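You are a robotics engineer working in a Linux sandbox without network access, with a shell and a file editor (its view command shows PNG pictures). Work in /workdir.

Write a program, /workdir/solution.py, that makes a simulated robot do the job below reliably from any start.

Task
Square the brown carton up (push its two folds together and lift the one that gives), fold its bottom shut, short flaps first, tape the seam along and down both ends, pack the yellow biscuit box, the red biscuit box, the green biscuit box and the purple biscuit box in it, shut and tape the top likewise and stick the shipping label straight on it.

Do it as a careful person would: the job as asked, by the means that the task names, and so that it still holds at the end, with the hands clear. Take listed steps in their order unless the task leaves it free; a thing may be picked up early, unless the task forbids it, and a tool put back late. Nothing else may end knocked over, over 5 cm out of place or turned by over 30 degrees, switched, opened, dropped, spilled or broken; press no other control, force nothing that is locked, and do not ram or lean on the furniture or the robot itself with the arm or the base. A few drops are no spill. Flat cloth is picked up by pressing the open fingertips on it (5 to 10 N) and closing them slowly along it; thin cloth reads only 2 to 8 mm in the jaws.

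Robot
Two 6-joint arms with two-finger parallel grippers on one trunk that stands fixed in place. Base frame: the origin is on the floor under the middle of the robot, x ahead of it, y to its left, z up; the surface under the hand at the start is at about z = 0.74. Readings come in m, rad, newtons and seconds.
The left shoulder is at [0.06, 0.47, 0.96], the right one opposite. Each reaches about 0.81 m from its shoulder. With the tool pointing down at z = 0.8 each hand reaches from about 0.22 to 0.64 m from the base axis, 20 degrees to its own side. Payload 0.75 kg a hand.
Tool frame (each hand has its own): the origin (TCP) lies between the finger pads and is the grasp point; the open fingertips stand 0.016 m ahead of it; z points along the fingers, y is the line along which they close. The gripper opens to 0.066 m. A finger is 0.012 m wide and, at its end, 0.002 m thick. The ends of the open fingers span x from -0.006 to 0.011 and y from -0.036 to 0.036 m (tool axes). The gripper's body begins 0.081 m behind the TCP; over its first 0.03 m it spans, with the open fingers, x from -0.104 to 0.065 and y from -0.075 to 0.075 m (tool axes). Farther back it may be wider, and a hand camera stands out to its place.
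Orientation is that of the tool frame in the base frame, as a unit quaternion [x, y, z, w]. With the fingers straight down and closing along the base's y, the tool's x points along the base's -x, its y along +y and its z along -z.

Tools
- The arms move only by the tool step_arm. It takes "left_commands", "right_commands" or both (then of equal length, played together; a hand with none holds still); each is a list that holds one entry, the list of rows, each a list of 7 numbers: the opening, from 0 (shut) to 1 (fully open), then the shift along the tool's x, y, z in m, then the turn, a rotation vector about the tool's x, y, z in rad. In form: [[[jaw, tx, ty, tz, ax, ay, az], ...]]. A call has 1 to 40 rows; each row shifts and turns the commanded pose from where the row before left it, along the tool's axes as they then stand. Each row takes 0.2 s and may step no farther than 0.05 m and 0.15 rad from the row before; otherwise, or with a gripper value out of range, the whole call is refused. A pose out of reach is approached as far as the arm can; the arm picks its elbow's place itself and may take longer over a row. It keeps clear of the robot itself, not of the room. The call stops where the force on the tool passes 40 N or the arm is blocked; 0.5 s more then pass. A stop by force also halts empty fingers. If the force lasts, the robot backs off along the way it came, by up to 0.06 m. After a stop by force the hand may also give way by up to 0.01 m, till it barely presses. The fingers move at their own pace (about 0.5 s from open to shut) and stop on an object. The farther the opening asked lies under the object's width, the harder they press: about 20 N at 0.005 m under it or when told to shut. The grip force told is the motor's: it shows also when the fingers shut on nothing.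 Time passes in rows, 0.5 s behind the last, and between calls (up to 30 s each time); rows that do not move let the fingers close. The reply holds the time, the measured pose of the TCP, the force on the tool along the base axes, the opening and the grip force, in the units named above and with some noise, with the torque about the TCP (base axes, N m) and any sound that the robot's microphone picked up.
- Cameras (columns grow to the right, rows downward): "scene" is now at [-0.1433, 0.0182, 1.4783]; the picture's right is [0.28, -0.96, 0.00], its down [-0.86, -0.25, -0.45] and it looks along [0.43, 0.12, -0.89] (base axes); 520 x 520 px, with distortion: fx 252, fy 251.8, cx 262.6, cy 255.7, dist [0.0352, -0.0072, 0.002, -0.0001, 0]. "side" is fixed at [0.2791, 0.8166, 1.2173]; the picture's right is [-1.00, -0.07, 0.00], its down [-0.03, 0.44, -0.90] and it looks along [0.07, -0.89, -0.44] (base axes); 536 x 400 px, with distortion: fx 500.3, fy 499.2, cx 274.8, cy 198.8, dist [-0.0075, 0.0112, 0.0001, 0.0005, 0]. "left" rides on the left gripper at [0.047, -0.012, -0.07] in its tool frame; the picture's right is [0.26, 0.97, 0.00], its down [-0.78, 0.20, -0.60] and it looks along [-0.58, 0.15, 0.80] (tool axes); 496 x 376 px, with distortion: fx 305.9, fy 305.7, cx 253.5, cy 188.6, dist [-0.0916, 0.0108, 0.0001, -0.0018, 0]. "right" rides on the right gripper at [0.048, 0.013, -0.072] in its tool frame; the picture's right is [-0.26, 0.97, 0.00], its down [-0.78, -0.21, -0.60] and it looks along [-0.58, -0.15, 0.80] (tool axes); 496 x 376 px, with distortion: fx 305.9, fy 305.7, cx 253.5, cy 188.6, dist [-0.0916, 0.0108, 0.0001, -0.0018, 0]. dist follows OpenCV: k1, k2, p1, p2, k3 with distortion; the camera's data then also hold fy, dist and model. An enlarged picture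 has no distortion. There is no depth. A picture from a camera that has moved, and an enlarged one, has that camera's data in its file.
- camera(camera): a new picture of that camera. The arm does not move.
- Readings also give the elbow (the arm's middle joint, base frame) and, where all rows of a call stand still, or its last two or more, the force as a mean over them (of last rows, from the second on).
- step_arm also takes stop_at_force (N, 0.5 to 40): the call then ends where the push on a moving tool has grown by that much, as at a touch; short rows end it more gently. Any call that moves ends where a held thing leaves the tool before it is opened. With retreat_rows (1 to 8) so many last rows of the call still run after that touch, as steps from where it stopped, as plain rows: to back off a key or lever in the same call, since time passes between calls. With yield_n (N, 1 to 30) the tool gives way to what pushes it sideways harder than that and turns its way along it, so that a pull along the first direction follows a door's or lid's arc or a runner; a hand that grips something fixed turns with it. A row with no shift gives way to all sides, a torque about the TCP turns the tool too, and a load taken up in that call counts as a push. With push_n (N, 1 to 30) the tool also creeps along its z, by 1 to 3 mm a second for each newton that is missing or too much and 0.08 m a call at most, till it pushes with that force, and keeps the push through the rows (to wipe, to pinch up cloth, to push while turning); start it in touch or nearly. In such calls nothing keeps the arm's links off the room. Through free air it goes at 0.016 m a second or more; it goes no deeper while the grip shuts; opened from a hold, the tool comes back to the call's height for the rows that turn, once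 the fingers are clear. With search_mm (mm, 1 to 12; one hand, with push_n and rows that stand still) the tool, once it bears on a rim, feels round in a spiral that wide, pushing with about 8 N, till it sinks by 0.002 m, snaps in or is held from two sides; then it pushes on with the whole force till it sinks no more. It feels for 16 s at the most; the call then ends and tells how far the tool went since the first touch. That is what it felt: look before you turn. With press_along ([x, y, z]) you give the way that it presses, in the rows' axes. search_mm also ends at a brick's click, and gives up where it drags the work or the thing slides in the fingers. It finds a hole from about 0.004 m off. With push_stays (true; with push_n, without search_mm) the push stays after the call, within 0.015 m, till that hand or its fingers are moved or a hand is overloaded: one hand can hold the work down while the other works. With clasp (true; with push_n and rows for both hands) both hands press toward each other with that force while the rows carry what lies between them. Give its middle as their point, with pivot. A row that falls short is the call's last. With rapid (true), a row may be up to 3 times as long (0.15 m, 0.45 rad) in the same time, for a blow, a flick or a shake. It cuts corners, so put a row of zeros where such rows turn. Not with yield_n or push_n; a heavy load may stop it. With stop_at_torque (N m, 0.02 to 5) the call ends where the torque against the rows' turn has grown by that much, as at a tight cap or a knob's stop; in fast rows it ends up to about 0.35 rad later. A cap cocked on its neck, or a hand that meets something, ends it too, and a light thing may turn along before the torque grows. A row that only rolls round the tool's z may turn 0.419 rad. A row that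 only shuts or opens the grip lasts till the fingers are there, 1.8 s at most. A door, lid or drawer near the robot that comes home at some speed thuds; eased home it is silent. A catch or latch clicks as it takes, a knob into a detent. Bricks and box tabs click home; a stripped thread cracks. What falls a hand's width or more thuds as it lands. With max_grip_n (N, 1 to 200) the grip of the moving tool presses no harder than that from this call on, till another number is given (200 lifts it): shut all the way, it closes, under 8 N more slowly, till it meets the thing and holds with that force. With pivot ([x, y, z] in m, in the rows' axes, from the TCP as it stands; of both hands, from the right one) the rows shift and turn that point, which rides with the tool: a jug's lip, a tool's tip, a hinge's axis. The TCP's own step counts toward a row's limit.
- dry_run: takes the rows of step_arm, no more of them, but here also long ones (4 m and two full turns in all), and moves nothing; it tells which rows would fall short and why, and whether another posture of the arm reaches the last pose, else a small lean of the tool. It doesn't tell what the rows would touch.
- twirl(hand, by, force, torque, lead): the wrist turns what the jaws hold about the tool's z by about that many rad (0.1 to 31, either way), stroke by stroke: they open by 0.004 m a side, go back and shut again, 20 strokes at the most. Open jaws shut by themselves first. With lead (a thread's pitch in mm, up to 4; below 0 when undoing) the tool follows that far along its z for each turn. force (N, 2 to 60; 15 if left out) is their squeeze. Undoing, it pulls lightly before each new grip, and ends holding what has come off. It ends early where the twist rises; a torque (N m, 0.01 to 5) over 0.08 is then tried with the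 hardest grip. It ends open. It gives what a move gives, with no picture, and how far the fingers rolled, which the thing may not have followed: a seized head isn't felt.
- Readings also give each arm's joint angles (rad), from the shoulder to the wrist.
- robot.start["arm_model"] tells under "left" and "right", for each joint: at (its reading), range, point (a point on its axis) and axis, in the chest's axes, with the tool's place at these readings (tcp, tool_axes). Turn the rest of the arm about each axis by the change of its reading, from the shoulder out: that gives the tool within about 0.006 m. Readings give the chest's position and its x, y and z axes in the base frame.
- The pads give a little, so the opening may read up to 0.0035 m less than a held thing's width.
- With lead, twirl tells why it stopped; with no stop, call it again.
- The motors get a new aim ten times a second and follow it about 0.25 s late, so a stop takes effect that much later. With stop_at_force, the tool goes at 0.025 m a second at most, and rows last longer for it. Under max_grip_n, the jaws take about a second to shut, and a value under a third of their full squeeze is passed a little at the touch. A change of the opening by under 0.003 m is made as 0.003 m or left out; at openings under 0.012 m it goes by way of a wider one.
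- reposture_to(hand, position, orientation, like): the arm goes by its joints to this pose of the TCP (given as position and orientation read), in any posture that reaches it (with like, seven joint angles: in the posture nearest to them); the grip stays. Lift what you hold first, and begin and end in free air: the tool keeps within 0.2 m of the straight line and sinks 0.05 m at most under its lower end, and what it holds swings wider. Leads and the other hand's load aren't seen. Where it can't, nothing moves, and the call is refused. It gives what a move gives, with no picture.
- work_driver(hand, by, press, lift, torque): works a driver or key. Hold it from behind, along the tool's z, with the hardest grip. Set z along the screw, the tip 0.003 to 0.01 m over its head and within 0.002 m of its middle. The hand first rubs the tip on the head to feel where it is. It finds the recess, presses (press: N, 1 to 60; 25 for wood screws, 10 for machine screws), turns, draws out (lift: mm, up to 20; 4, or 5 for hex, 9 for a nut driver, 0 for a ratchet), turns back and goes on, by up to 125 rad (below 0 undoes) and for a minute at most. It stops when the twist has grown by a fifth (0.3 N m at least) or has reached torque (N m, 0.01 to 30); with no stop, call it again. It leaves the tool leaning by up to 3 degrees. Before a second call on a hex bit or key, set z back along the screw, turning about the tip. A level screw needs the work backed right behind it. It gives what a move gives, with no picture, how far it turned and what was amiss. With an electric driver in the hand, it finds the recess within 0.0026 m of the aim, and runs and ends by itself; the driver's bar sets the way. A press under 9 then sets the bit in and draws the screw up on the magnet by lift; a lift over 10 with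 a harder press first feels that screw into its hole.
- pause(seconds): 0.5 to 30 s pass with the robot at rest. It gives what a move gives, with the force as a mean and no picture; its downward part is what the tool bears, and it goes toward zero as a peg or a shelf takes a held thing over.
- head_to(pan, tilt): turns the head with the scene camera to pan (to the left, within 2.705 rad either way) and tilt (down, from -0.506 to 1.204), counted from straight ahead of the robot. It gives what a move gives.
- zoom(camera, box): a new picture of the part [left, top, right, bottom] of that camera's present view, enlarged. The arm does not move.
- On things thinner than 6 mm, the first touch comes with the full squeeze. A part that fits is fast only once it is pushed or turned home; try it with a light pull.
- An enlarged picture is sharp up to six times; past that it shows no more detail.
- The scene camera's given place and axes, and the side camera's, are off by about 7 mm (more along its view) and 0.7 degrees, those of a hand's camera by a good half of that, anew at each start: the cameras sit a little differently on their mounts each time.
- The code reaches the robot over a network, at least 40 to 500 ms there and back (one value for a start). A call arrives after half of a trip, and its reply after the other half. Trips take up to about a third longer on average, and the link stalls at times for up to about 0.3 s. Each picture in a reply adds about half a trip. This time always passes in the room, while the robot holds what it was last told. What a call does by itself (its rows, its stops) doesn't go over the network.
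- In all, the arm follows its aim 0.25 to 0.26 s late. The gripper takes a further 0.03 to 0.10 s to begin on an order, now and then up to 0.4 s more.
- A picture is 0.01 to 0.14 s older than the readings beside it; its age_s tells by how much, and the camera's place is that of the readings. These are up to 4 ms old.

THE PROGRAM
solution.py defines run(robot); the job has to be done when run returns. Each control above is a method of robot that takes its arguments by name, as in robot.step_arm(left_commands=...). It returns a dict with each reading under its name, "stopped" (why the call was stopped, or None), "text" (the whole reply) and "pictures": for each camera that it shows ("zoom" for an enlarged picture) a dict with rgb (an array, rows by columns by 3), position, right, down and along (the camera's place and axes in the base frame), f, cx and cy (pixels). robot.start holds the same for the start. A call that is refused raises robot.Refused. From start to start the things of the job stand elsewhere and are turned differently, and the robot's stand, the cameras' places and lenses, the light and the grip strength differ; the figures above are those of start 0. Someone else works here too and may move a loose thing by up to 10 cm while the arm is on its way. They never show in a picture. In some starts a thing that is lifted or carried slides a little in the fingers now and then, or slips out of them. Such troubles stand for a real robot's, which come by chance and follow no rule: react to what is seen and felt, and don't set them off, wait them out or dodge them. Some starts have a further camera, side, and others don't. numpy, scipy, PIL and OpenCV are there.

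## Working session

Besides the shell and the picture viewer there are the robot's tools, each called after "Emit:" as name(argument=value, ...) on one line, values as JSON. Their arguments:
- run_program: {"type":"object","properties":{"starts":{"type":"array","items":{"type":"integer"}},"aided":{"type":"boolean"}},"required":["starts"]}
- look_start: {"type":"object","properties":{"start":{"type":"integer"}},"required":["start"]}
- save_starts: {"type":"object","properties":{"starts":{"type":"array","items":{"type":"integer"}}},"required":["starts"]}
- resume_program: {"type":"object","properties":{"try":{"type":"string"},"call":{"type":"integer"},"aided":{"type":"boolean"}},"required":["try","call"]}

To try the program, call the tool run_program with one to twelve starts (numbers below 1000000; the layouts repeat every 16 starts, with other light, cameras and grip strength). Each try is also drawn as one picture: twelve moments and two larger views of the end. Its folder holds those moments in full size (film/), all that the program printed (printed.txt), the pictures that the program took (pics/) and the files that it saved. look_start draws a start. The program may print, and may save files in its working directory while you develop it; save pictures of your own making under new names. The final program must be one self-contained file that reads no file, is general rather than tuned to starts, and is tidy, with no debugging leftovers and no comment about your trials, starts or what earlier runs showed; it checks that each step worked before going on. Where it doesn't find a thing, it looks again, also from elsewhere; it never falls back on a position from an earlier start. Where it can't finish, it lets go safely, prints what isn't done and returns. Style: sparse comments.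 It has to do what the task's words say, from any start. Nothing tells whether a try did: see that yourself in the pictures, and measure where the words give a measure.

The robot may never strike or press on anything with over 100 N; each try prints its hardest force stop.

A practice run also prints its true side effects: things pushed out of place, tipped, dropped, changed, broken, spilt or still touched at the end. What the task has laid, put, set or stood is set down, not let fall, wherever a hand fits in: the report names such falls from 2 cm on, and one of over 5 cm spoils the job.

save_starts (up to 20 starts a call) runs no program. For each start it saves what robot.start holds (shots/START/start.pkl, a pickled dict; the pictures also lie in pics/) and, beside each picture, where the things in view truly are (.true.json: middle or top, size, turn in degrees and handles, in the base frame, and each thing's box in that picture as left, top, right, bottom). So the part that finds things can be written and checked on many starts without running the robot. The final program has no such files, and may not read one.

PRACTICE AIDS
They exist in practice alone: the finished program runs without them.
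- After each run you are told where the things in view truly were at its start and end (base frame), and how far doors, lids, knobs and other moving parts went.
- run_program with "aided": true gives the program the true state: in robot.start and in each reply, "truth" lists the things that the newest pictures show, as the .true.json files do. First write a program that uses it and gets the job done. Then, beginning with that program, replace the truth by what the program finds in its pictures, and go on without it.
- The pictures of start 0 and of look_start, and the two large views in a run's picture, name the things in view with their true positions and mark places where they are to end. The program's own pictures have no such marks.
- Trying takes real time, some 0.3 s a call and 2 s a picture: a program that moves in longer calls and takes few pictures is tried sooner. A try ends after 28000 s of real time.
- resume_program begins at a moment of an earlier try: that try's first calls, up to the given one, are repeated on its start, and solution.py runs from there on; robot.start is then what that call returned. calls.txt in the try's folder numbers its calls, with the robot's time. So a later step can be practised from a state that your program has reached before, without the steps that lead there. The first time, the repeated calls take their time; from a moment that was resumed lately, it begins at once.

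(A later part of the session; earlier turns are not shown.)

Emit:
run_program(starts=[16,17,22,27,29,31,19,23,24,26], aided=true)

```text
start 16: the program ran to its end; ended at 643 s after 353 calls; force stops 0; side effects: none; picture: runs/090_start16/film.png
truly, at the start (base frame, m): brown carton middle [0.251, 0.016, 0.742], turned -102.0 degrees; yellow biscuit box middle [0.527, 0.162, 0.756], turned 110.0 degrees; brown carton inside top [0.212, 0.024, 0.811], turned -102.0 degrees; red biscuit box middle [0.4, 0.151, 0.756], turned 57.0 degrees; green biscuit box middle [0.523, 0.033, 0.756], turned -115.0 degrees; purple biscuit box middle [0.419, -0.078, 0.756], turned 0.0 degrees; shipping label middle [0.362, 0.313, 0.815], turned -91.0 degrees; label feeder middle [0.4, 0.312, 0.777], turned -91.0 degrees; brown carton front top flap middle [0.33, 0.0, 0.742], turned to 0.0 degrees (shut 90.0, open 0.0); brown carton left top flap middle [0.332, 0.032, 0.748], turned to 0.0 degrees (shut 90.0, open 0.0); brown carton back top flap middle [0.302, -0.133, 0.75], turned to 0.0 degrees (shut 90.0, open 0.0); brown carton left wall middle [0.258, 0.048, 0.748], turned to 2.0 degrees (shut 90.0, open 0.0); brown carton back wall middle [0.224, -0.116, 0.75], turned to 178.0 degrees (shut 90.0, open 0.0); red tape gun middle [0.368, -0.222, 0.769], turned 7.0 degrees; cashew cookie middle [0.349, 0.437, 0.759], turned 51.0 degrees; baked pineapple tart middle [0.407, 0.437, 0.759], turned -43.0 degrees
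truly, at the end (base frame, m): brown carton middle [0.369, 0.146, 0.759], turned -86.0 degrees; yellow biscuit box middle [0.527, 0.162, 0.756], turned 109.0 degrees; brown carton inside top [0.328, 0.133, 0.826], turned -86.0 degrees; red biscuit box middle [0.508, 0.249, 0.756], turned -1.0 degrees; green biscuit box middle [0.568, 0.056, 0.756], turned -93.0 degrees; purple biscuit box middle [0.502, -0.06, 0.756], turned 0.0 degrees; shipping label middle [0.362, 0.313, 0.815], turned -91.0 degrees; chocolate tart middle [0.291, 0.495, 0.759], turned -43.0 degrees; baked pineapple tart middle [0.233, 0.495, 0.759], turned 4.0 degrees; baked pineapple tart middle [0.291, 0.553, 0.759], turned 51.0 degrees; cashew cookie middle [0.233, 0.553, 0.759], turned -90.0 degrees; cashew cookie middle [0.291, 0.437, 0.759], turned 4.0 degrees; chocolate tart middle [0.233, 0.437, 0.759], turned -90.0 degrees; chocolate tart middle [0.349, 0.495, 0.759], turned 51.0 degrees; chocolate tart middle [0.349, 0.553, 0.759], turned 4.0 degrees; cashew cookie middle [0.349, 0.437, 0.759], turned 51.0 degrees
truly, parts that move: brown carton front top flap turns from 90 (shut) to 0 (open) degrees: 0 at the start, 0 to 2.2 on the way, 1.4 at the end; brown carton left top flap turns from 90 (shut) to 0 (open) degrees: 0 at the start, 0 to 1.7 on the way, 1.7 at the end; brown carton back top flap turns from 90 (shut) to 0 (open) degrees: 0 at the start, 0 to 14.2 on the way, 1.6 at the end; brown carton left wall turns from 90 (shut) to 0 (open) degrees: 2 at the start, 2 to 135 on the way, 71.8 at the end; brown carton back wall turns from 90 (shut) to 0 (open) degrees: 178 at the start, 45 to 178 on the way, 109.5 at the end; brown carton left bottom flap turns from 90 (shut) to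 0 (open) degrees: 0 at the start, 0 to 0 on the way, 0 at the end; brown carton front bottom flap turns from 90 (shut) to 0 (open) degrees: 0 at the start, 0 to 1.4 on the way, 1.4 at the end; brown carton back bottom flap turns from 90 (shut) to 0 (open) degrees: 0 at the start, 0 to 0 on the way, 0 at the end

start 17: the program ran to its end; ended at 1983 s after 941 calls; force stops 0; side effects: none; picture: runs/090_start17/film.png
truly, at the start (base frame, m): yellow biscuit box middle [0.493, 0.064, 0.756], turned -78.0 degrees; brown carton inside top [0.256, -0.019, 0.811], turned -98.0 degrees; red biscuit box middle [0.543, -0.03, 0.756], turned 8.0 degrees; green biscuit box middle [0.464, -0.177, 0.756], turned -4.0 degrees; purple biscuit box middle [0.566, -0.171, 0.756], turned 99.0 degrees; shipping label middle [0.4, 0.187, 0.815], turned -91.0 degrees; label feeder middle [0.438, 0.187, 0.777], turned -91.0 degrees; brown carton left wall middle [0.3, 0.008, 0.748], turned to 2.0 degrees (shut 90.0, open 0.0); brown carton left top flap middle [0.375, -0.002, 0.748], turned to 0.0 degrees (shut 90.0, open 0.0); brown carton left bottom flap middle [0.224, 0.018, 0.748], turned to 0.0 degrees (shut 90.0, open 0.0); brown carton back wall middle [0.277, -0.158, 0.75], turned to 178.0 degrees (shut 90.0, open 0.0); brown carton back top flap middle [0.357, -0.169, 0.75], turned to 0.0 degrees (shut 90.0, open 0.0); brown carton front top flap middle [0.375, -0.035, 0.742], turned to 0.0 degrees (shut 90.0, open 0.0); brown carton right wall middle [0.273, -0.19, 0.744], turned to 2.0 degrees (shut 90.0, open 0.0); brown carton back bottom flap middle [0.198, -0.147, 0.75], turned to 0.0 degrees (shut 90.0, open 0.0); brown carton right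 bottom flap middle [0.197, -0.18, 0.744], turned to -0.0 degrees (shut 90.0, open 0.0)
truly, at the end (base frame, m): brown carton middle [0.429, 0.005, 0.787], turned -62.0 degrees; yellow biscuit box middle [0.382, -0.019, 0.793], turned 27.0 degrees; brown carton inside top [0.368, -0.028, 0.748], turned -62.0 degrees; red biscuit box middle [0.413, -0.072, 0.764], turned 25.0 degrees; green biscuit box middle [0.38, -0.012, 0.76], turned 28.0 degrees; purple biscuit box middle [0.355, 0.045, 0.764], turned 28.0 degrees; shipping label middle [0.342, -0.044, 0.835], turned -151.0 degrees; cashew cookie middle [0.283, 0.453, 0.759], turned -90.0 degrees; tiffin handle middle [0.32, 0.595, 0.769], turned -90.0 degrees; baked pineapple tart middle [0.341, 0.453, 0.759], turned 51.0 degrees; black thumb nut middle [0.25, 0.563, 0.749], turned -90.0 degrees; baked pineapple tart middle [0.283, 0.395, 0.759], turned 4.0 degrees; chocolate tart middle [0.341, 0.395, 0.759], turned -43.0 degrees; chocolate tart middle [0.399, 0.453, 0.759], turned 4.0 degrees; chocolate tart middle [0.283, 0.337, 0.759], turned -90.0 degrees; chocolate tart middle [0.399, 0.395, 0.759], turned 51.0 degrees
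truly, parts that move: brown carton left wall turns from 90 (shut) to 0 (open) degrees: 2 at the start, 2 to 135 on the way, 90.4 at the end; brown carton left top flap turns from 90 (shut) to 0 (open) degrees: 0 at the start, 0 to 134.5 on the way, 90 at the end; brown carton left bottom flap turns from 90 (shut) to 0 (open) degrees: 0 at the start, -0.6 to 142.1 on the way, 89.7 at the end; brown carton back wall turns from 90 (shut) to 0 (open) degrees: 178 at the start, 45 to 178 on the way, 89.6 at the end; brown carton back top flap turns from 90 (shut) to 0 (open) degrees: 0 at the start, 0 to 90.4 on the way, 90.4 at the end; brown carton front top flap turns from 90 (shut) to 0 (open) degrees: 0 at the start, -73.7 to 90.4 on the way, 89.9 at the end; brown carton right wall turns from 90 (shut) to 0 (open) degrees: 2 at the start, 2 to 135 on the way, 90.4 at the end; brown carton back bottom flap turns from 90 (shut) to 0 (open) degrees: 0 at the start, -0.7 to 90.5 on the way, 90 at the end
Done.

start 22: the program ran to its end; ended at 1748 s after 861 calls; force stops 0; side effects: none; picture: runs/090_start22/film.png
truly, at the start (base frame, m): brown carton middle [0.367, -0.024, 0.742], turned -114.0 degrees; yellow biscuit box middle [0.523, 0.175, 0.756], turned 85.0 degrees; brown carton inside top [0.331, -0.008, 0.811], turned -114.0 degrees; red biscuit box middle [0.538, 0.074, 0.756], turned -81.0 degrees; green biscuit box middle [0.541, -0.07, 0.756], turned -31.0 degrees; purple biscuit box middle [0.534, -0.194, 0.756], turned -35.0 degrees; shipping label middle [0.345, 0.192, 0.815], turned -82.0 degrees; label feeder middle [0.382, 0.197, 0.777], turned -82.0 degrees; brown carton back wall middle [0.313, -0.147, 0.75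], turned to 178.0 degrees (shut 90.0, open 0.0); brown carton left bottom flap middle [0.31, 0.037, 0.748], turned to 0.0 degrees (shut 90.0, open 0.0); brown carton left wall middle [0.38, 0.006, 0.748], turned to 2.0 degrees (shut 90.0, open 0.0); brown carton back top flap middle [0.386, -0.179, 0.75], turned to 0.0 degrees (shut 90.0, open 0.0); brown carton back bottom flap middle [0.239, -0.115, 0.75], turned to 0.0 degrees (shut 90.0, open 0.0); cashew cookie middle [0.399, 0.337, 0.759], turned 51.0 degrees; cashew cookie middle [0.341, 0.337, 0.759], turned 4.0 degrees; brown carton front bottom flap middle [0.294, 0.009, 0.742], turned to 0.0 degrees (shut 90.0, open 0.0)
truly, at the end (base frame, m): brown carton middle [0.433, 0.002, 0.787], turned -61.0 degrees; yellow biscuit box middle [0.357, 0.038, 0.764], turned 30.0 degrees; brown carton inside top [0.372, -0.031, 0.748], turned -61.0 degrees; red biscuit box middle [0.417, -0.072, 0.764], turned 23.0 degrees; green biscuit box middle [0.389, -0.023, 0.793], turned 29.0 degrees; purple biscuit box middle [0.386, -0.015, 0.76], turned -151.0 degrees; shipping label middle [0.343, -0.044, 0.835], turned -170.0 degrees; cashew cookie middle [0.283, 0.453, 0.759], turned -90.0 degrees; tiffin handle middle [0.32, 0.595, 0.769], turned -90.0 degrees; baked pineapple tart middle [0.341, 0.453, 0.759], turned 51.0 degrees; black thumb nut middle [0.25, 0.563, 0.749], turned -90.0 degrees; baked pineapple tart middle [0.283, 0.395, 0.759], turned 4.0 degrees; chocolate tart middle [0.341, 0.395, 0.759], turned -43.0 degrees; chocolate tart middle [0.399, 0.453, 0.759], turned 4.0 degrees; chocolate tart middle [0.283, 0.337, 0.759], turned -90.0 degrees; chocolate tart middle [0.399, 0.395, 0.759], turned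 51.0 degrees
truly, parts that move: brown carton back wall turns from 90 (shut) to 0 (open) degrees: 178 at the start, 45 to 178 on the way, 89.8 at the end; brown carton left bottom flap turns from 90 (shut) to 0 (open) degrees: 0 at the start, -0.9 to 141.3 on the way, 89.7 at the end; brown carton left wall turns from 90 (shut) to 0 (open) degrees: 2 at the start, 2 to 135 on the way, 90.2 at the end; brown carton back top flap turns from 90 (shut) to 0 (open) degrees: 0 at the start, -1.5 to 90.4 on the way, 90.4 at the end; brown carton back bottom flap turns from 90 (shut) to 0 (open) degrees: 0 at the start, -1.5 to 90.5 on the way, 90 at the end; brown carton front bottom flap turns from 90 (shut) to 0 (open) degrees: 0 at the start, -1.5 to 90.5 on the way, 90 at the end; brown carton front top flap turns from 90 (shut) to 0 (open) degrees: 0 at the start, -75.2 to 90.4 on the way, 89.9 at the end; brown carton left top flap turns from 90 (shut) to 0 (open) degrees: 0 at the start, -0.6 to 134.7 on the way, 90 at the end
Not done: the label is stuck on crookedly.
Done.

start 27: the program ran to its end; ended at 337 s after 201 calls; force stops 0; side effects: none; picture: runs/090_start27/film.png
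truly, at the start (base frame, m): brown carton middle [0.316, -0.116, 0.742], turned -103.0 degrees; yellow biscuit box middle [0.323, 0.062, 0.756], turned -27.0 degrees; brown carton inside top [0.278, -0.107, 0.811], turned -103.0 degrees; red biscuit box middle [0.526, -0.102, 0.756], turned -23.0 degrees; green biscuit box middle [0.531, -0.201, 0.756], turned -23.0 degrees; purple biscuit box middle [0.451, -0.306, 0.756], turned 47.0 degrees; shipping label middle [0.483, 0.1, 0.815], turned -83.0 degrees; label feeder middle [0.521, 0.105, 0.777], turned -83.0 degrees; cashew cookie middle [0.341, 0.237, 0.759], turned 4.0 degrees; cashew cookie middle [0.399, 0.237, 0.759], turned 51.0 degrees; chocolate tart middle [0.283, 0.237, 0.759], turned -90.0 degrees; brown carton left wall middle [0.324, -0.084, 0.748], turned to 2.0 degrees (shut 90.0, open 0.0); brown carton left bottom flap middle [0.249, -0.067, 0.748], turned to 0.0 degrees (shut 90.0, open 0.0); brown carton back top flap middle [0.363, -0.266, 0.75], turned to 0.0 degrees (shut 90.0, open 0.0); brown carton left top flap middle [0.398, -0.102, 0.748], turned to 0.0 degrees (shut 90.0, open 0.0); baked pineapple tart middle [0.457, 0.237, 0.759], turned -43.0 degrees
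truly, at the end (base frame, m): brown carton middle [0.316, -0.116, 0.742], turned -103.0 degrees; yellow biscuit box middle [0.323, 0.062, 0.756], turned -27.0 degrees; brown carton inside top [0.278, -0.107, 0.811], turned -103.0 degrees; red biscuit box middle [0.526, -0.102, 0.756], turned -23.0 degrees; green biscuit box middle [0.531, -0.201, 0.756], turned -23.0 degrees; purple biscuit box middle [0.508, -0.299, 0.756], turned 0.0 degrees; shipping label middle [0.483, 0.1, 0.815], turned -83.0 degrees; tiffin handle middle [0.32, 0.495, 0.769], turned -90.0 degrees; black thumb nut middle [0.25, 0.463, 0.749], turned -90.0 degrees; red tape gun middle [0.353, -0.439, 0.769], turned 1.0 degrees; cashew cookie middle [0.283, 0.353, 0.759], turned -90.0 degrees; baked pineapple tart middle [0.341, 0.353, 0.759], turned 51.0 degrees; yellow tiffin tier middle [0.295, 0.65, 0.755], turned 0.0 degrees; tiffin carrier base middle [0.44, 0.5, 0.803], turned -90.0 degrees; chocolate tart middle [0.399, 0.353, 0.759], turned 4.0 degrees; baked pineapple tart middle [0.283, 0.295, 0.759], turned 4.0 degrees
truly, parts that move: brown carton left wall turns from 90 (shut) to 0 (open) degrees: 2 at the start, 2 to 2 on the way, 2 at the end; brown carton left bottom flap turns from 90 (shut) to 0 (open) degrees: 0 at the start, 0 to 0 on the way, 0 at the end; brown carton back top flap turns from 90 (shut) to 0 (open) degrees: 0 at the start, 0 to 0 on the way, 0 at the end; brown carton left top flap turns from 90 (shut) to 0 (open) degrees: 0 at the start, 0 to 0 on the way, 0 at the end; brown carton back wall turns from 90 (shut) to 0 (open) degrees: 178 at the start, 178 to 178 on the way, 178 at the end; brown carton front top flap turns from 90 (shut) to 0 (open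) degrees: 0 at the start, 0 to 0 on the way, 0 at the end; brown carton back bottom flap turns from 90 (shut) to 0 (open) degrees: 0 at the start, 0 to 0 on the way, 0 at the end; brown carton front bottom flap turns from 90 (shut) to 0 (open) degrees: 0 at the start, 0 to 0 on the way, 0 at the end

start 29: the program ran to its end; ended at 1766 s after 877 calls; force stops 0; side effects: none; picture: runs/090_start29/film.png
truly, at the start (base frame, m): brown carton middle [0.386, -0.029, 0.742], turned -95.0 degrees; yellow biscuit box middle [0.396, 0.13, 0.756], turned -12.0 degrees; brown carton inside top [0.347, -0.025, 0.811], turned -95.0 degrees; red biscuit box middle [0.569, -0.09, 0.756], turned -87.0 degrees; green biscuit box middle [0.568, -0.182, 0.756], turned -11.0 degrees; purple biscuit box middle [0.569, -0.263, 0.756], turned -7.0 degrees; shipping label middle [0.521, 0.156, 0.815], turned -126.0 degrees; brown carton back bottom flap middle [0.296, -0.157, 0.75], turned to 0.0 degrees (shut 90.0, open 0.0); brown carton back wall middle [0.375, -0.163, 0.75], turned to 178.0 degrees (shut 90.0, open 0.0); brown carton left bottom flap middle [0.313, 0.01, 0.748], turned to 0.0 degrees (shut 90.0, open 0.0); brown carton left wall middle [0.389, 0.004, 0.748], turned to 2.0 degrees (shut 90.0, open 0.0); chocolate tart middle [0.333, 0.287, 0.759], turned -90.0 degrees; brown carton back top flap middle [0.455, -0.17, 0.75], turned to 0.0 degrees (shut 90.0, open 0.0); cashew cookie middle [0.391, 0.287, 0.759], turned 4.0 degrees; brown carton front bottom flap middle [0.306, -0.022, 0.742], turned to 0.0 degrees (shut 90.0, open 0.0); label feeder middle [0.551, 0.134, 0.777], turned -126.0 degrees
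truly, at the end (base frame, m): brown carton middle [0.434, 0.0, 0.787], turned -63.0 degrees; yellow biscuit box middle [0.389, -0.015, 0.793], turned -155.0 degrees; brown carton inside top [0.372, -0.031, 0.748], turned -63.0 degrees; red biscuit box middle [0.412, -0.08, 0.764], turned -161.0 degrees; green biscuit box middle [0.355, 0.04, 0.764], turned 31.0 degrees; purple biscuit box middle [0.385, -0.015, 0.76], turned 26.0 degrees; shipping label middle [0.336, -0.043, 0.835], turned -153.0 degrees; tiffin handle middle [0.37, 0.545, 0.769], turned -90.0 degrees; black thumb nut middle [0.3, 0.513, 0.749], turned -90.0 degrees; cashew cookie middle [0.333, 0.403, 0.759], turned -90.0 degrees; baked pineapple tart middle [0.391, 0.403, 0.759], turned 51.0 degrees; baked pineapple tart middle [0.333, 0.345, 0.759], turned 4.0 degrees; chocolate tart middle [0.391, 0.345, 0.759], turned -43.0 degrees; chocolate tart middle [0.449, 0.403, 0.759], turned 4.0 degrees; chocolate tart middle [0.333, 0.287, 0.759], turned -90.0 degrees; red tape gun middle [0.432, -0.381, 0.769], turned -6.0 degrees
truly, parts that move: brown carton back bottom flap turns from 90 (shut) to 0 (open) degrees: 0 at the start, -0.2 to 90.4 on the way, 90 at the end; brown carton back wall turns from 90 (shut) to 0 (open) degrees: 178 at the start, 45 to 178 on the way, 89.6 at the end; brown carton left bottom flap turns from 90 (shut) to 0 (open) degrees: 0 at the start, -1.8 to 142.2 on the way, 89.7 at the end; brown carton left wall turns from 90 (shut) to 0 (open) degrees: 2 at the start, 2 to 135 on the way, 90.4 at the end; brown carton back top flap turns from 90 (shut) to 0 (open) degrees: 0 at the start, -0.5 to 90.4 on the way, 90.3 at the end; brown carton front bottom flap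 turns from 90 (shut) to 0 (open) degrees: 0 at the start, -0.8 to 90.4 on the way, 90 at the end; brown carton left top flap turns from 90 (shut) to 0 (open) degrees: 0 at the start, -0.6 to 134.6 on the way, 90 at the end; brown carton front top flap turns from 90 (shut) to 0 (open) degrees: 0 at the start, -74.6 to 90.4 on the way, 90 at the end
Done.

start 31: the program ran to its end; ended at 1588 s after 892 calls; force stops 0; side effects: none; picture: runs/090_start31/film.png
truly, at the start (base frame, m): brown carton middle [0.287, 0.097, 0.742], turned -64.0 degrees; yellow biscuit box middle [0.284, 0.282, 0.756], turned -77.0 degrees; brown carton inside top [0.251, 0.08, 0.811], turned -64.0 degrees; red biscuit box middle [0.523, 0.06, 0.756], turned 114.0 degrees; green biscuit box middle [0.538, -0.086, 0.756], turned 123.0 degrees; purple biscuit box middle [0.477, 0.183, 0.756], turned 13.0 degrees; shipping label middle [0.493, 0.319, 0.815], turned -92.0 degrees; brown carton back wall middle [0.345, -0.024, 0.75], turned to 178.0 degrees (shut 90.0, open 0.0); brown carton back top flap middle [0.417, 0.01, 0.75], turned to 0.0 degrees (shut 90.0, open 0.0); brown carton back bottom flap middle [0.273, -0.059, 0.75], turned to 0.0 degrees (shut 90.0, open 0.0); brown carton front top flap middle [0.359, 0.132, 0.742], turned to 0.0 degrees (shut 90.0, open 0.0); brown carton front bottom flap middle [0.215, 0.063, 0.742], turned to 0.0 degrees (shut 90.0, open 0.0); brown carton left wall middle [0.273, 0.127, 0.748], turned to 2.0 degrees (shut 90.0, open 0.0); red tape gun middle [0.375, -0.229, 0.769], turned 1.0 degrees; brown carton left top flap middle [0.341, 0.16, 0.748], turned to 0.0 degrees (shut 90.0, open 0.0); brown carton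 left bottom flap middle [0.204, 0.094, 0.748], turned to 0.0 degrees (shut 90.0, open 0.0)
truly, at the end (base frame, m): brown carton middle [0.43, 0.006, 0.787], turned -60.0 degrees; yellow biscuit box middle [0.382, -0.011, 0.762], turned 30.0 degrees; brown carton inside top [0.37, -0.028, 0.748], turned -60.0 degrees; red biscuit box middle [0.415, -0.069, 0.764], turned -159.0 degrees; green biscuit box middle [0.388, -0.018, 0.794], turned 30.0 degrees; purple biscuit box middle [0.347, 0.043, 0.764], turned 31.0 degrees; shipping label middle [0.345, -0.045, 0.835], turned -149.0 degrees; baked pineapple tart middle [0.283, 0.495, 0.759], turned 4.0 degrees; cashew cookie middle [0.283, 0.553, 0.759], turned -90.0 degrees; chocolate tart middle [0.283, 0.437, 0.759], turned -90.0 degrees; chocolate tart middle [0.341, 0.495, 0.759], turned -43.0 degrees; baked pineapple tart middle [0.341, 0.553, 0.759], turned 51.0 degrees; cashew cookie middle [0.341, 0.437, 0.759], turned 4.0 degrees; chocolate tart middle [0.399, 0.495, 0.759], turned 51.0 degrees; tart board middle [0.37, 0.495, 0.744], turned -90.0 degrees; chocolate tart middle [0.399, 0.553, 0.759], turned 4.0 degrees
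truly, parts that move: brown carton back wall turns from 90 (shut) to 0 (open) degrees: 178 at the start, 45 to 178 on the way, 89.6 at the end; brown carton back top flap turns from 90 (shut) to 0 (open) degrees: 0 at the start, -1 to 90.4 on the way, 90.3 at the end; brown carton back bottom flap turns from 90 (shut) to 0 (open) degrees: 0 at the start, -0.5 to 90.4 on the way, 90 at the end; brown carton front top flap turns from 90 (shut) to 0 (open) degrees: 0 at the start, -75.7 to 90.4 on the way, 90 at the end; brown carton front bottom flap turns from 90 (shut) to 0 (open) degrees: 0 at the start, -0.9 to 90.4 on the way, 90 at the end; brown carton left wall turns from 90 (shut) to 0 (open) degrees: 2 at the start, 2 to 135 on the way, 90.4 at the end; brown carton left top flap turns from 90 (shut) to 0 (open) degrees: 0 at the start, -0.4 to 134.6 on the way, 90 at the end; brown carton left bottom flap turns from 90 (shut) to 0 (open) degrees: 0 at the start, 0 to 142.5 on the way, 89.7 at the end
Done.

start 19: the program ran to its end; ended at 1733 s after 1071 calls; force stops 1, the hardest at 46 N; side effects: none; picture: runs/090_start19/film.png
truly, at the start (base frame, m): brown carton middle [0.33, 0.002, 0.742], turned -90.0 degrees; yellow biscuit box middle [0.529, 0.051, 0.756], turned -179.0 degrees; brown carton inside top [0.29, 0.002, 0.811], turned -90.0 degrees; red biscuit box middle [0.515, -0.021, 0.756], turned -1.0 degrees; green biscuit box middle [0.515, -0.105, 0.756], turned 1.0 degrees; purple biscuit box middle [0.541, -0.204, 0.756], turned 139.0 degrees; shipping label middle [0.433, 0.2, 0.815], turned -90.0 degrees; brown carton back wall middle [0.33, -0.132, 0.75], turned to 178.0 degrees (shut 90.0, open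 0.0); brown carton right wall middle [0.33, -0.165, 0.744], turned to 2.0 degrees (shut 90.0, open 0.0); brown carton back top flap middle [0.41, -0.132, 0.75], turned to 0.0 degrees (shut 90.0, open 0.0); brown carton back bottom flap middle [0.25, -0.132, 0.75], turned to 0.0 degrees (shut 90.0, open 0.0); brown carton right top flap middle [0.406, -0.165, 0.744], turned to -0.0 degrees (shut 90.0, open 0.0); brown carton right bottom flap middle [0.254, -0.165, 0.744], turned to -0.0 degrees (shut 90.0, open 0.0); brown carton left wall middle [0.33, 0.035, 0.748], turned to 2.0 degrees (shut 90.0, open 0.0); brown carton front top flap middle [0.41, 0.002, 0.742], turned to 0.0 degrees (shut 90.0, open 0.0); brown carton front bottom flap middle [0.25, 0.002, 0.742], turned to 0.0 degrees (shut 90.0, open 0.0)
truly, at the end (base frame, m): brown carton middle [0.432, 0.008, 0.787], turned -60.0 degrees; yellow biscuit box middle [0.355, 0.038, 0.764], turned -146.0 degrees; brown carton inside top [0.372, -0.026, 0.748], turned -60.0 degrees; red biscuit box middle [0.389, -0.017, 0.793], turned 30.0 degrees; green biscuit box middle [0.391, -0.01, 0.76], turned 29.0 degrees; purple biscuit box middle [0.422, -0.069, 0.764], turned 29.0 degrees; shipping label middle [0.346, -0.038, 0.835], turned -149.0 degrees; cashew cookie middle [0.283, 0.453, 0.759], turned -90.0 degrees; tiffin handle middle [0.32, 0.595, 0.769], turned -90.0 degrees; baked pineapple tart middle [0.341, 0.453, 0.759], turned 51.0 degrees; black thumb nut middle [0.25, 0.563, 0.749], turned -90.0 degrees; baked pineapple tart middle [0.283, 0.395, 0.759], turned 4.0 degrees; chocolate tart middle [0.341, 0.395, 0.759], turned -43.0 degrees; chocolate tart middle [0.399, 0.453, 0.759], turned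 4.0 degrees; chocolate tart middle [0.283, 0.337, 0.759], turned -90.0 degrees; chocolate tart middle [0.399, 0.395, 0.759], turned 51.0 degrees
truly, parts that move: brown carton back wall turns from 90 (shut) to 0 (open) degrees: 178 at the start, 45 to 178 on the way, 89.9 at the end; brown carton right wall turns from 90 (shut) to 0 (open) degrees: 2 at the start, 2 to 135 on the way, 90.1 at the end; brown carton back top flap turns from 90 (shut) to 0 (open) degrees: 0 at the start, -0.1 to 90.4 on the way, 90.4 at the end; brown carton back bottom flap turns from 90 (shut) to 0 (open) degrees: 0 at the start, -0.8 to 90.4 on the way, 90 at the end; brown carton right top flap turns from 90 (shut) to 0 (open) degrees: -0 at the start, -0.4 to 134.6 on the way, 90 at the end; brown carton right bottom flap turns from 90 (shut) to 0 (open) degrees: -0 at the start, -0.9 to 141.9 on the way, 89.7 at the end; brown carton left wall turns from 90 (shut) to 0 (open) degrees: 2 at the start, 2 to 135 on the way, 90.1 at the end; brown carton front top flap turns from 90 (shut) to 0 (open) degrees: 0 at the start, -74.5 to 90.4 on the way, 89.9 at the end
Done.

start 23: the program ran to its end; ended at 1663 s after 852 calls; force stops 0; side effects: none; picture: runs/090_start23/film.png
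truly, at the start (base frame, m): brown carton middle [0.325, -0.01, 0.742], turned -97.0 degrees; yellow biscuit box middle [0.514, 0.019, 0.756], turned 14.0 degrees; brown carton inside top [0.286, -0.005, 0.811], turned -97.0 degrees; red biscuit box middle [0.551, -0.077, 0.756], turned 19.0 degrees; green biscuit box middle [0.513, -0.158, 0.756], turned 5.0 degrees; purple biscuit box middle [0.552, -0.249, 0.756], turned -69.0 degrees; shipping label middle [0.49, 0.141, 0.815], turned -67.0 degrees; brown carton back top flap middle [0.388, -0.154, 0.75], turned to 0.0 degrees (shut 90.0, open 0.0); brown carton back wall middle [0.309, -0.144, 0.75], turned to 178.0 degrees (shut 90.0, open 0.0); brown carton left wall middle [0.329, 0.022, 0.748], turned to 2.0 degrees (shut 90.0, open 0.0); brown carton left bottom flap middle [0.253, 0.031, 0.748], turned to 0.0 degrees (shut 90.0, open 0.0); brown carton back bottom flap middle [0.229, -0.135, 0.75], turned to 0.0 degrees (shut 90.0, open 0.0); brown carton left top flap middle [0.404, 0.013, 0.748], turned to 0.0 degrees (shut 90.0, open 0.0); red tape gun middle [0.395, -0.387, 0.769], turned -1.0 degrees; cashew cookie middle [0.341, 0.287, 0.759], turned 4.0 degrees; label feeder middle [0.525, 0.156, 0.777], turned -67.0 degrees
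truly, at the end (base frame, m): brown carton middle [0.435, 0.005, 0.787], turned -62.0 degrees; yellow biscuit box middle [0.387, -0.015, 0.793], turned 28.0 degrees; brown carton inside top [0.373, -0.027, 0.748], turned -62.0 degrees; red biscuit box middle [0.353, 0.038, 0.764], turned 33.0 degrees; green biscuit box middle [0.387, -0.015, 0.76], turned 28.0 degrees; purple biscuit box middle [0.421, -0.073, 0.764], turned -158.0 degrees; shipping label middle [0.345, -0.042, 0.835], turned -163.0 degrees; tiffin handle middle [0.32, 0.545, 0.769], turned -90.0 degrees; black thumb nut middle [0.25, 0.513, 0.749], turned -90.0 degrees; cashew cookie middle [0.283, 0.403, 0.759], turned -90.0 degrees; baked pineapple tart middle [0.341, 0.403, 0.759], turned 51.0 degrees; baked pineapple tart middle [0.283, 0.345, 0.759], turned 4.0 degrees; chocolate tart middle [0.399, 0.403, 0.759], turned 4.0 degrees; chocolate tart middle [0.341, 0.345, 0.759], turned -43.0 degrees; red tape gun middle [0.394, -0.39, 0.769], turned -6.0 degrees; tiffin carrier base middle [0.44, 0.55, 0.803], turned -90.0 degrees
truly, parts that move: brown carton back top flap turns from 90 (shut) to 0 (open) degrees: 0 at the start, -0.1 to 90.4 on the way, 90.3 at the end; brown carton back wall turns from 90 (shut) to 0 (open) degrees: 178 at the start, 45 to 178 on the way, 89.7 at the end; brown carton left wall turns from 90 (shut) to 0 (open) degrees: 2 at the start, 2 to 135 on the way, 90.3 at the end; brown carton left bottom flap turns from 90 (shut) to 0 (open) degrees: 0 at the start, -0.3 to 142 on the way, 89.7 at the end; brown carton back bottom flap turns from 90 (shut) to 0 (open) degrees: 0 at the start, 0 to 90.4 on the way, 90 at the end; brown carton left top flap turns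 from 90 (shut) to 0 (open) degrees: 0 at the start, -0.1 to 134.7 on the way, 90 at the end; brown carton front top flap turns from 90 (shut) to 0 (open) degrees: 0 at the start, -74.5 to 90.4 on the way, 89.9 at the end; brown carton front bottom flap turns from 90 (shut) to 0 (open) degrees: 0 at the start, -0.9 to 90.4 on the way, 90 at the end
Not done: the label is stuck on crookedly.
Done.

start 24: the program ran to its end; ended at 1101 s after 566 calls; force stops 0; side effects: none; picture: runs/090_start24/film.png
truly, at the start (base frame, m): yellow biscuit box middle [0.351, 0.206, 0.756], turned 88.0 degrees; brown carton inside top [0.261, 0.013, 0.811], turned -78.0 degrees; red biscuit box middle [0.521, 0.059, 0.756], turned 8.0 degrees; green biscuit box middle [0.512, -0.09, 0.756], turned 178.0 degrees; purple biscuit box middle [0.556, -0.197, 0.756], turned -39.0 degrees; shipping label middle [0.478, 0.17, 0.815], turned -79.0 degrees; cashew cookie middle [0.341, 0.337, 0.759], turned 4.0 degrees; label feeder middle [0.515, 0.178, 0.777], turned -79.0 degrees; cashew cookie middle [0.399, 0.337, 0.759], turned 51.0 degrees; chocolate tart middle [0.283, 0.337, 0.759], turned -90.0 degrees; brown carton left top flap middle [0.368, 0.069, 0.748], turned to 0.0 degrees (shut 90.0, open 0.0); baked pineapple tart middle [0.457, 0.337, 0.759], turned -43.0 degrees; brown carton left wall middle [0.293, 0.053, 0.748], turned to 2.0 degrees (shut 90.0, open 0.0); chocolate tart middle [0.341, 0.395, 0.759], turned -43.0 degrees; brown carton front top flap middle [0.378, 0.038, 0.742], turned to 0.0 degrees (shut 90.0, open 0.0); chocolate tart middle [0.399, 0.395, 0.759], turned 51.0 degrees
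truly, at the end (base frame, m): brown carton middle [0.352, -0.008, 0.787], turned -89.0 degrees; yellow biscuit box middle [0.3, 0.061, 0.764], turned 6.0 degrees; brown carton inside top [0.283, -0.009, 0.748], turned -89.0 degrees; red biscuit box middle [0.521, 0.059, 0.756], turned 8.0 degrees; green biscuit box middle [0.304, 0.001, 0.762], turned -179.0 degrees; purple biscuit box middle [0.302, -0.071, 0.764], turned 177.0 degrees; shipping label middle [0.478, 0.17, 0.815], turned -79.0 degrees; cashew cookie middle [0.283, 0.453, 0.759], turned -90.0 degrees; tiffin handle middle [0.32, 0.595, 0.769], turned -90.0 degrees; baked pineapple tart middle [0.341, 0.453, 0.759], turned 51.0 degrees; black thumb nut middle [0.25, 0.563, 0.749], turned -90.0 degrees; baked pineapple tart middle [0.283, 0.395, 0.759], turned 4.0 degrees; chocolate tart middle [0.341, 0.395, 0.759], turned -43.0 degrees; chocolate tart middle [0.399, 0.453, 0.759], turned 4.0 degrees; chocolate tart middle [0.283, 0.337, 0.759], turned -90.0 degrees; chocolate tart middle [0.399, 0.395, 0.759], turned 51.0 degrees
truly, parts that move: brown carton left top flap turns from 90 (shut) to 0 (open) degrees: 0 at the start, -0.3 to 0.5 on the way, 0.1 at the end; brown carton left wall turns from 90 (shut) to 0 (open) degrees: 2 at the start, 2 to 135 on the way, 89.4 at the end; brown carton front top flap turns from 90 (shut) to 0 (open) degrees: 0 at the start, -75 to 1.7 on the way, -40.4 at the end; brown carton back bottom flap turns from 90 (shut) to 0 (open) degrees: 0 at the start, -0.5 to 90.6 on the way, 90 at the end; brown carton back wall turns from 90 (shut) to 0 (open) degrees: 178 at the start, 45 to 178 on the way, 90.6 at the end; brown carton left bottom flap turns from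 90 (shut) to 0 (open) degrees: 0 at the start, -0.9 to 139.1 on the way, 89.8 at the end; brown carton front bottom flap turns from 90 (shut) to 0 (open) degrees: 0 at the start, -0.9 to 90.6 on the way, 90.1 at the end; brown carton back top flap turns from 90 (shut) to 0 (open) degrees: 0 at the start, 0 to 1.3 on the way, 1.2 at the end

start 26: the program ran to its end; ended at 1652 s after 866 calls; force stops 0; side effects: none; picture: runs/090_start26/film.png
truly, at the start (base frame, m): brown carton middle [0.335, -0.001, 0.742], turned -83.0 degrees; yellow biscuit box middle [0.562, 0.095, 0.756], turned 179.0 degrees; brown carton inside top [0.295, -0.006, 0.811], turned -83.0 degrees; red biscuit box middle [0.645, 0.204, 0.756], turned 90.0 degrees; green biscuit box middle [0.542, -0.033, 0.756], turned 79.0 degrees; purple biscuit box middle [0.574, -0.139, 0.756], turned 2.0 degrees; shipping label middle [0.47, 0.246, 0.815], turned -92.0 degrees; brown carton back wall middle [0.35, -0.135, 0.75], turned to 178.0 degrees (shut 90.0, open 0.0); brown carton back bottom flap middle [0.271, -0.144, 0.75], turned to 0.0 degrees (shut 90.0, open 0.0); brown carton right wall middle [0.354, -0.168, 0.744], turned to 2.0 degrees (shut 90.0, open 0.0); brown carton right bottom flap middle [0.278, -0.176, 0.744], turned to -0.0 degrees (shut 90.0, open 0.0); brown carton back top flap middle [0.43, -0.126, 0.75], turned to 0.0 degrees (shut 90.0, open 0.0); brown carton front bottom flap middle [0.255, -0.01, 0.742], turned to 0.0 degrees (shut 90.0, open 0.0); brown carton left wall middle [0.331, 0.031, 0.748], turned to 2.0 degrees (shut 90.0, open 0.0); brown carton left bottom flap middle [0.255, 0.023, 0.748], turned to 0.0 degrees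 (shut 90.0, open 0.0); brown carton front top flap middle [0.414, 0.008, 0.742], turned to 0.0 degrees (shut 90.0, open 0.0)
truly, at the end (base frame, m): brown carton middle [0.437, -0.001, 0.787], turned -62.0 degrees; yellow biscuit box middle [0.394, -0.022, 0.794], turned -153.0 degrees; brown carton inside top [0.376, -0.033, 0.748], turned -62.0 degrees; red biscuit box middle [0.417, -0.082, 0.764], turned -163.0 degrees; green biscuit box middle [0.392, -0.016, 0.762], turned 28.0 degrees; purple biscuit box middle [0.364, 0.04, 0.764], turned 25.0 degrees; shipping label middle [0.348, -0.05, 0.835], turned -152.0 degrees; cashew cookie middle [0.333, 0.503, 0.759], turned -90.0 degrees; baked pineapple tart middle [0.333, 0.445, 0.759], turned 4.0 degrees; baked pineapple tart middle [0.391, 0.503, 0.759], turned 51.0 degrees; chocolate tart middle [0.333, 0.387, 0.759], turned -90.0 degrees; black thumb nut middle [0.3, 0.613, 0.749], turned -90.0 degrees; chocolate tart middle [0.391, 0.445, 0.759], turned -43.0 degrees; tiffin handle middle [0.37, 0.645, 0.769], turned -90.0 degrees; cashew cookie middle [0.391, 0.387, 0.759], turned 4.0 degrees; chocolate tart middle [0.449, 0.503, 0.759], turned 4.0 degrees
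truly, parts that move: brown carton back wall turns from 90 (shut) to 0 (open) degrees: 178 at the start, 45 to 178 on the way, 89.9 at the end; brown carton back bottom flap turns from 90 (shut) to 0 (open) degrees: 0 at the start, -0.3 to 90.5 on the way, 90 at the end; brown carton right wall turns from 90 (shut) to 0 (open) degrees: 2 at the start, 2 to 135 on the way, 90.1 at the end; brown carton right bottom flap turns from 90 (shut) to 0 (open) degrees: -0 at the start, -0 to 142.3 on the way, 89.7 at the end; brown carton back top flap turns from 90 (shut) to 0 (open) degrees: 0 at the start, 0 to 90.4 on the way, 90.4 at the end; brown carton front bottom flap turns from 90 (shut) to 0 (open) degrees: 0 at the start, -0.6 to 90.5 on the way, 90 at the end; brown carton left wall turns from 90 (shut) to 0 (open) degrees: 2 at the start, 2 to 135 on the way, 90.1 at the end; brown carton left bottom flap turns from 90 (shut) to 0 (open) degrees: 0 at the start, -1.2 to 142.3 on the way, 89.7 at the end
Done.
```

```bash
cd /workdir; N=9 W=190 ./S 090
```

```text
== 16:  | step 1 squaring the carton try 4 call 353 t=643 real=726
  aside purple right 0.51 -0.08 0
!! TROUBLE 126 the purple box has been moved ['make_room', 'set_aside', 'pick', 'between_fingers']
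  aside red left 0.51 0.25 0
!! TROUBLE 254 the carton did not stay open ['square_up']
  aside purple right 0.6 -0.18 0
!! TROUBLE 299 the purple box is not in the right hand ['make_room', 'set_aside', 'pick', 'check_grip']
  aside purple right 0.6 -0.18 0
!! TROUBLE 343 the purple box is not in the right hand ['make_room', 'set_aside', 'pick', 'check_grip']
!! CRASH SystemError('stop') [('carry_out', 2266), ('job_note', 2382)]
== 17: Done. | end 941 ? real=1524
  aside green right 0.51 -0.24 -30
!! TROUBLE 128 the green box has been moved ['make_room', 'set_aside', 'pick', 'between_fingers']
  aside green right 0.51 -0.11 30
!! 597 step_arm stopped in row 7 (right hand): the held thing left the tool; the commanded pose is now the measured  
!! TROUBLE 597 stopped in row 7 (right hand): the held thing left the tool; the commanded pose is now the measured one ['pack', 'fetch', 'pick']
!! 674 step_arm stopped in row 7 (left hand): the held thing left the tool; the commanded pose is now the measured o 
!! TROUBLE 674 stopped in row 7 (left hand): the held thing left the tool; the commanded pose is now the measured one ['pack', 'fetch', 'pick']
== 19: Done. | end 1071 ? real=1456
!! 139 step_arm stopped in row 2 (left hand): the force on the tool passed its limit at 46 N (the readings are from  
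!! TROUBLE 139 stopped in row 2 (left hand): the force on the tool passed its limit at 46 N (the readings are from after the  ['square_up', 'open_up', 'square', 'press']
!! TROUBLE 420 the right hand cannot reach [0.27 0.06 1.18] ['tape', 'pin_and_strip', 'strip', 'poise', 'place']
   926 heard: snap, rip
== 22: Done. | end 861 ? real=1407
== 23: Done. | end 852 ? real=1348
!! 555 step_arm stopped in row 7 (right hand): the held thing left the tool; the commanded pose is now the measured  
!! TROUBLE 555 stopped in row 7 (right hand): the held thing left the tool; the commanded pose is now the measured one ['pack', 'fetch', 'pick']
== 24:  | step 8 packing the boxes try 0 call 487 t=960 real=881
!! CRASH AttributeError("'Foresight' object has no attribute 'robot'") [('carry_out', 2271), ('pack', 2222), ('plan', 1355), ('choose', 1341), ('rating', 1329), ('rehearse', 2209), ('fetch',
== 26: Done. | end 866 ? real=1337
!! TROUBLE 501 the yellow box has been moved ['pack', 'fetch', 'pick', 'between_fingers']
  aside yellow left 0.57 0.06 0
== 27:  | step 1 squaring the carton try 4 call 201 t=336 real=513
  aside purple right 0.51 -0.3 0
!! TROUBLE 139 there is no free place for the yellow box ['make_room', 'set_aside']
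!! TROUBLE 157 there is no free place for the yellow box ['make_room', 'set_aside']
!! TROUBLE 174 there is no free place for the yellow box ['make_room', 'set_aside']
!! TROUBLE 191 there is no free place for the yellow box ['make_room', 'set_aside']
!! CRASH SystemError('stop') [('carry_out', 2266), ('job_note', 2382)]
== 29: Done. | end 877 ? real=1368
  aside yellow left 0.42 0.13 0
  aside yellow left 0.42 0.16 0
== 31: Done. | end 892 ? real=1368
  aside purple left 0.51 0.18 0
  aside yellow left 0.24 0.32 0
!! TROUBLE 570 the yellow box has been moved ['pack', 'fetch', 'pick', 'between_fingers']
```

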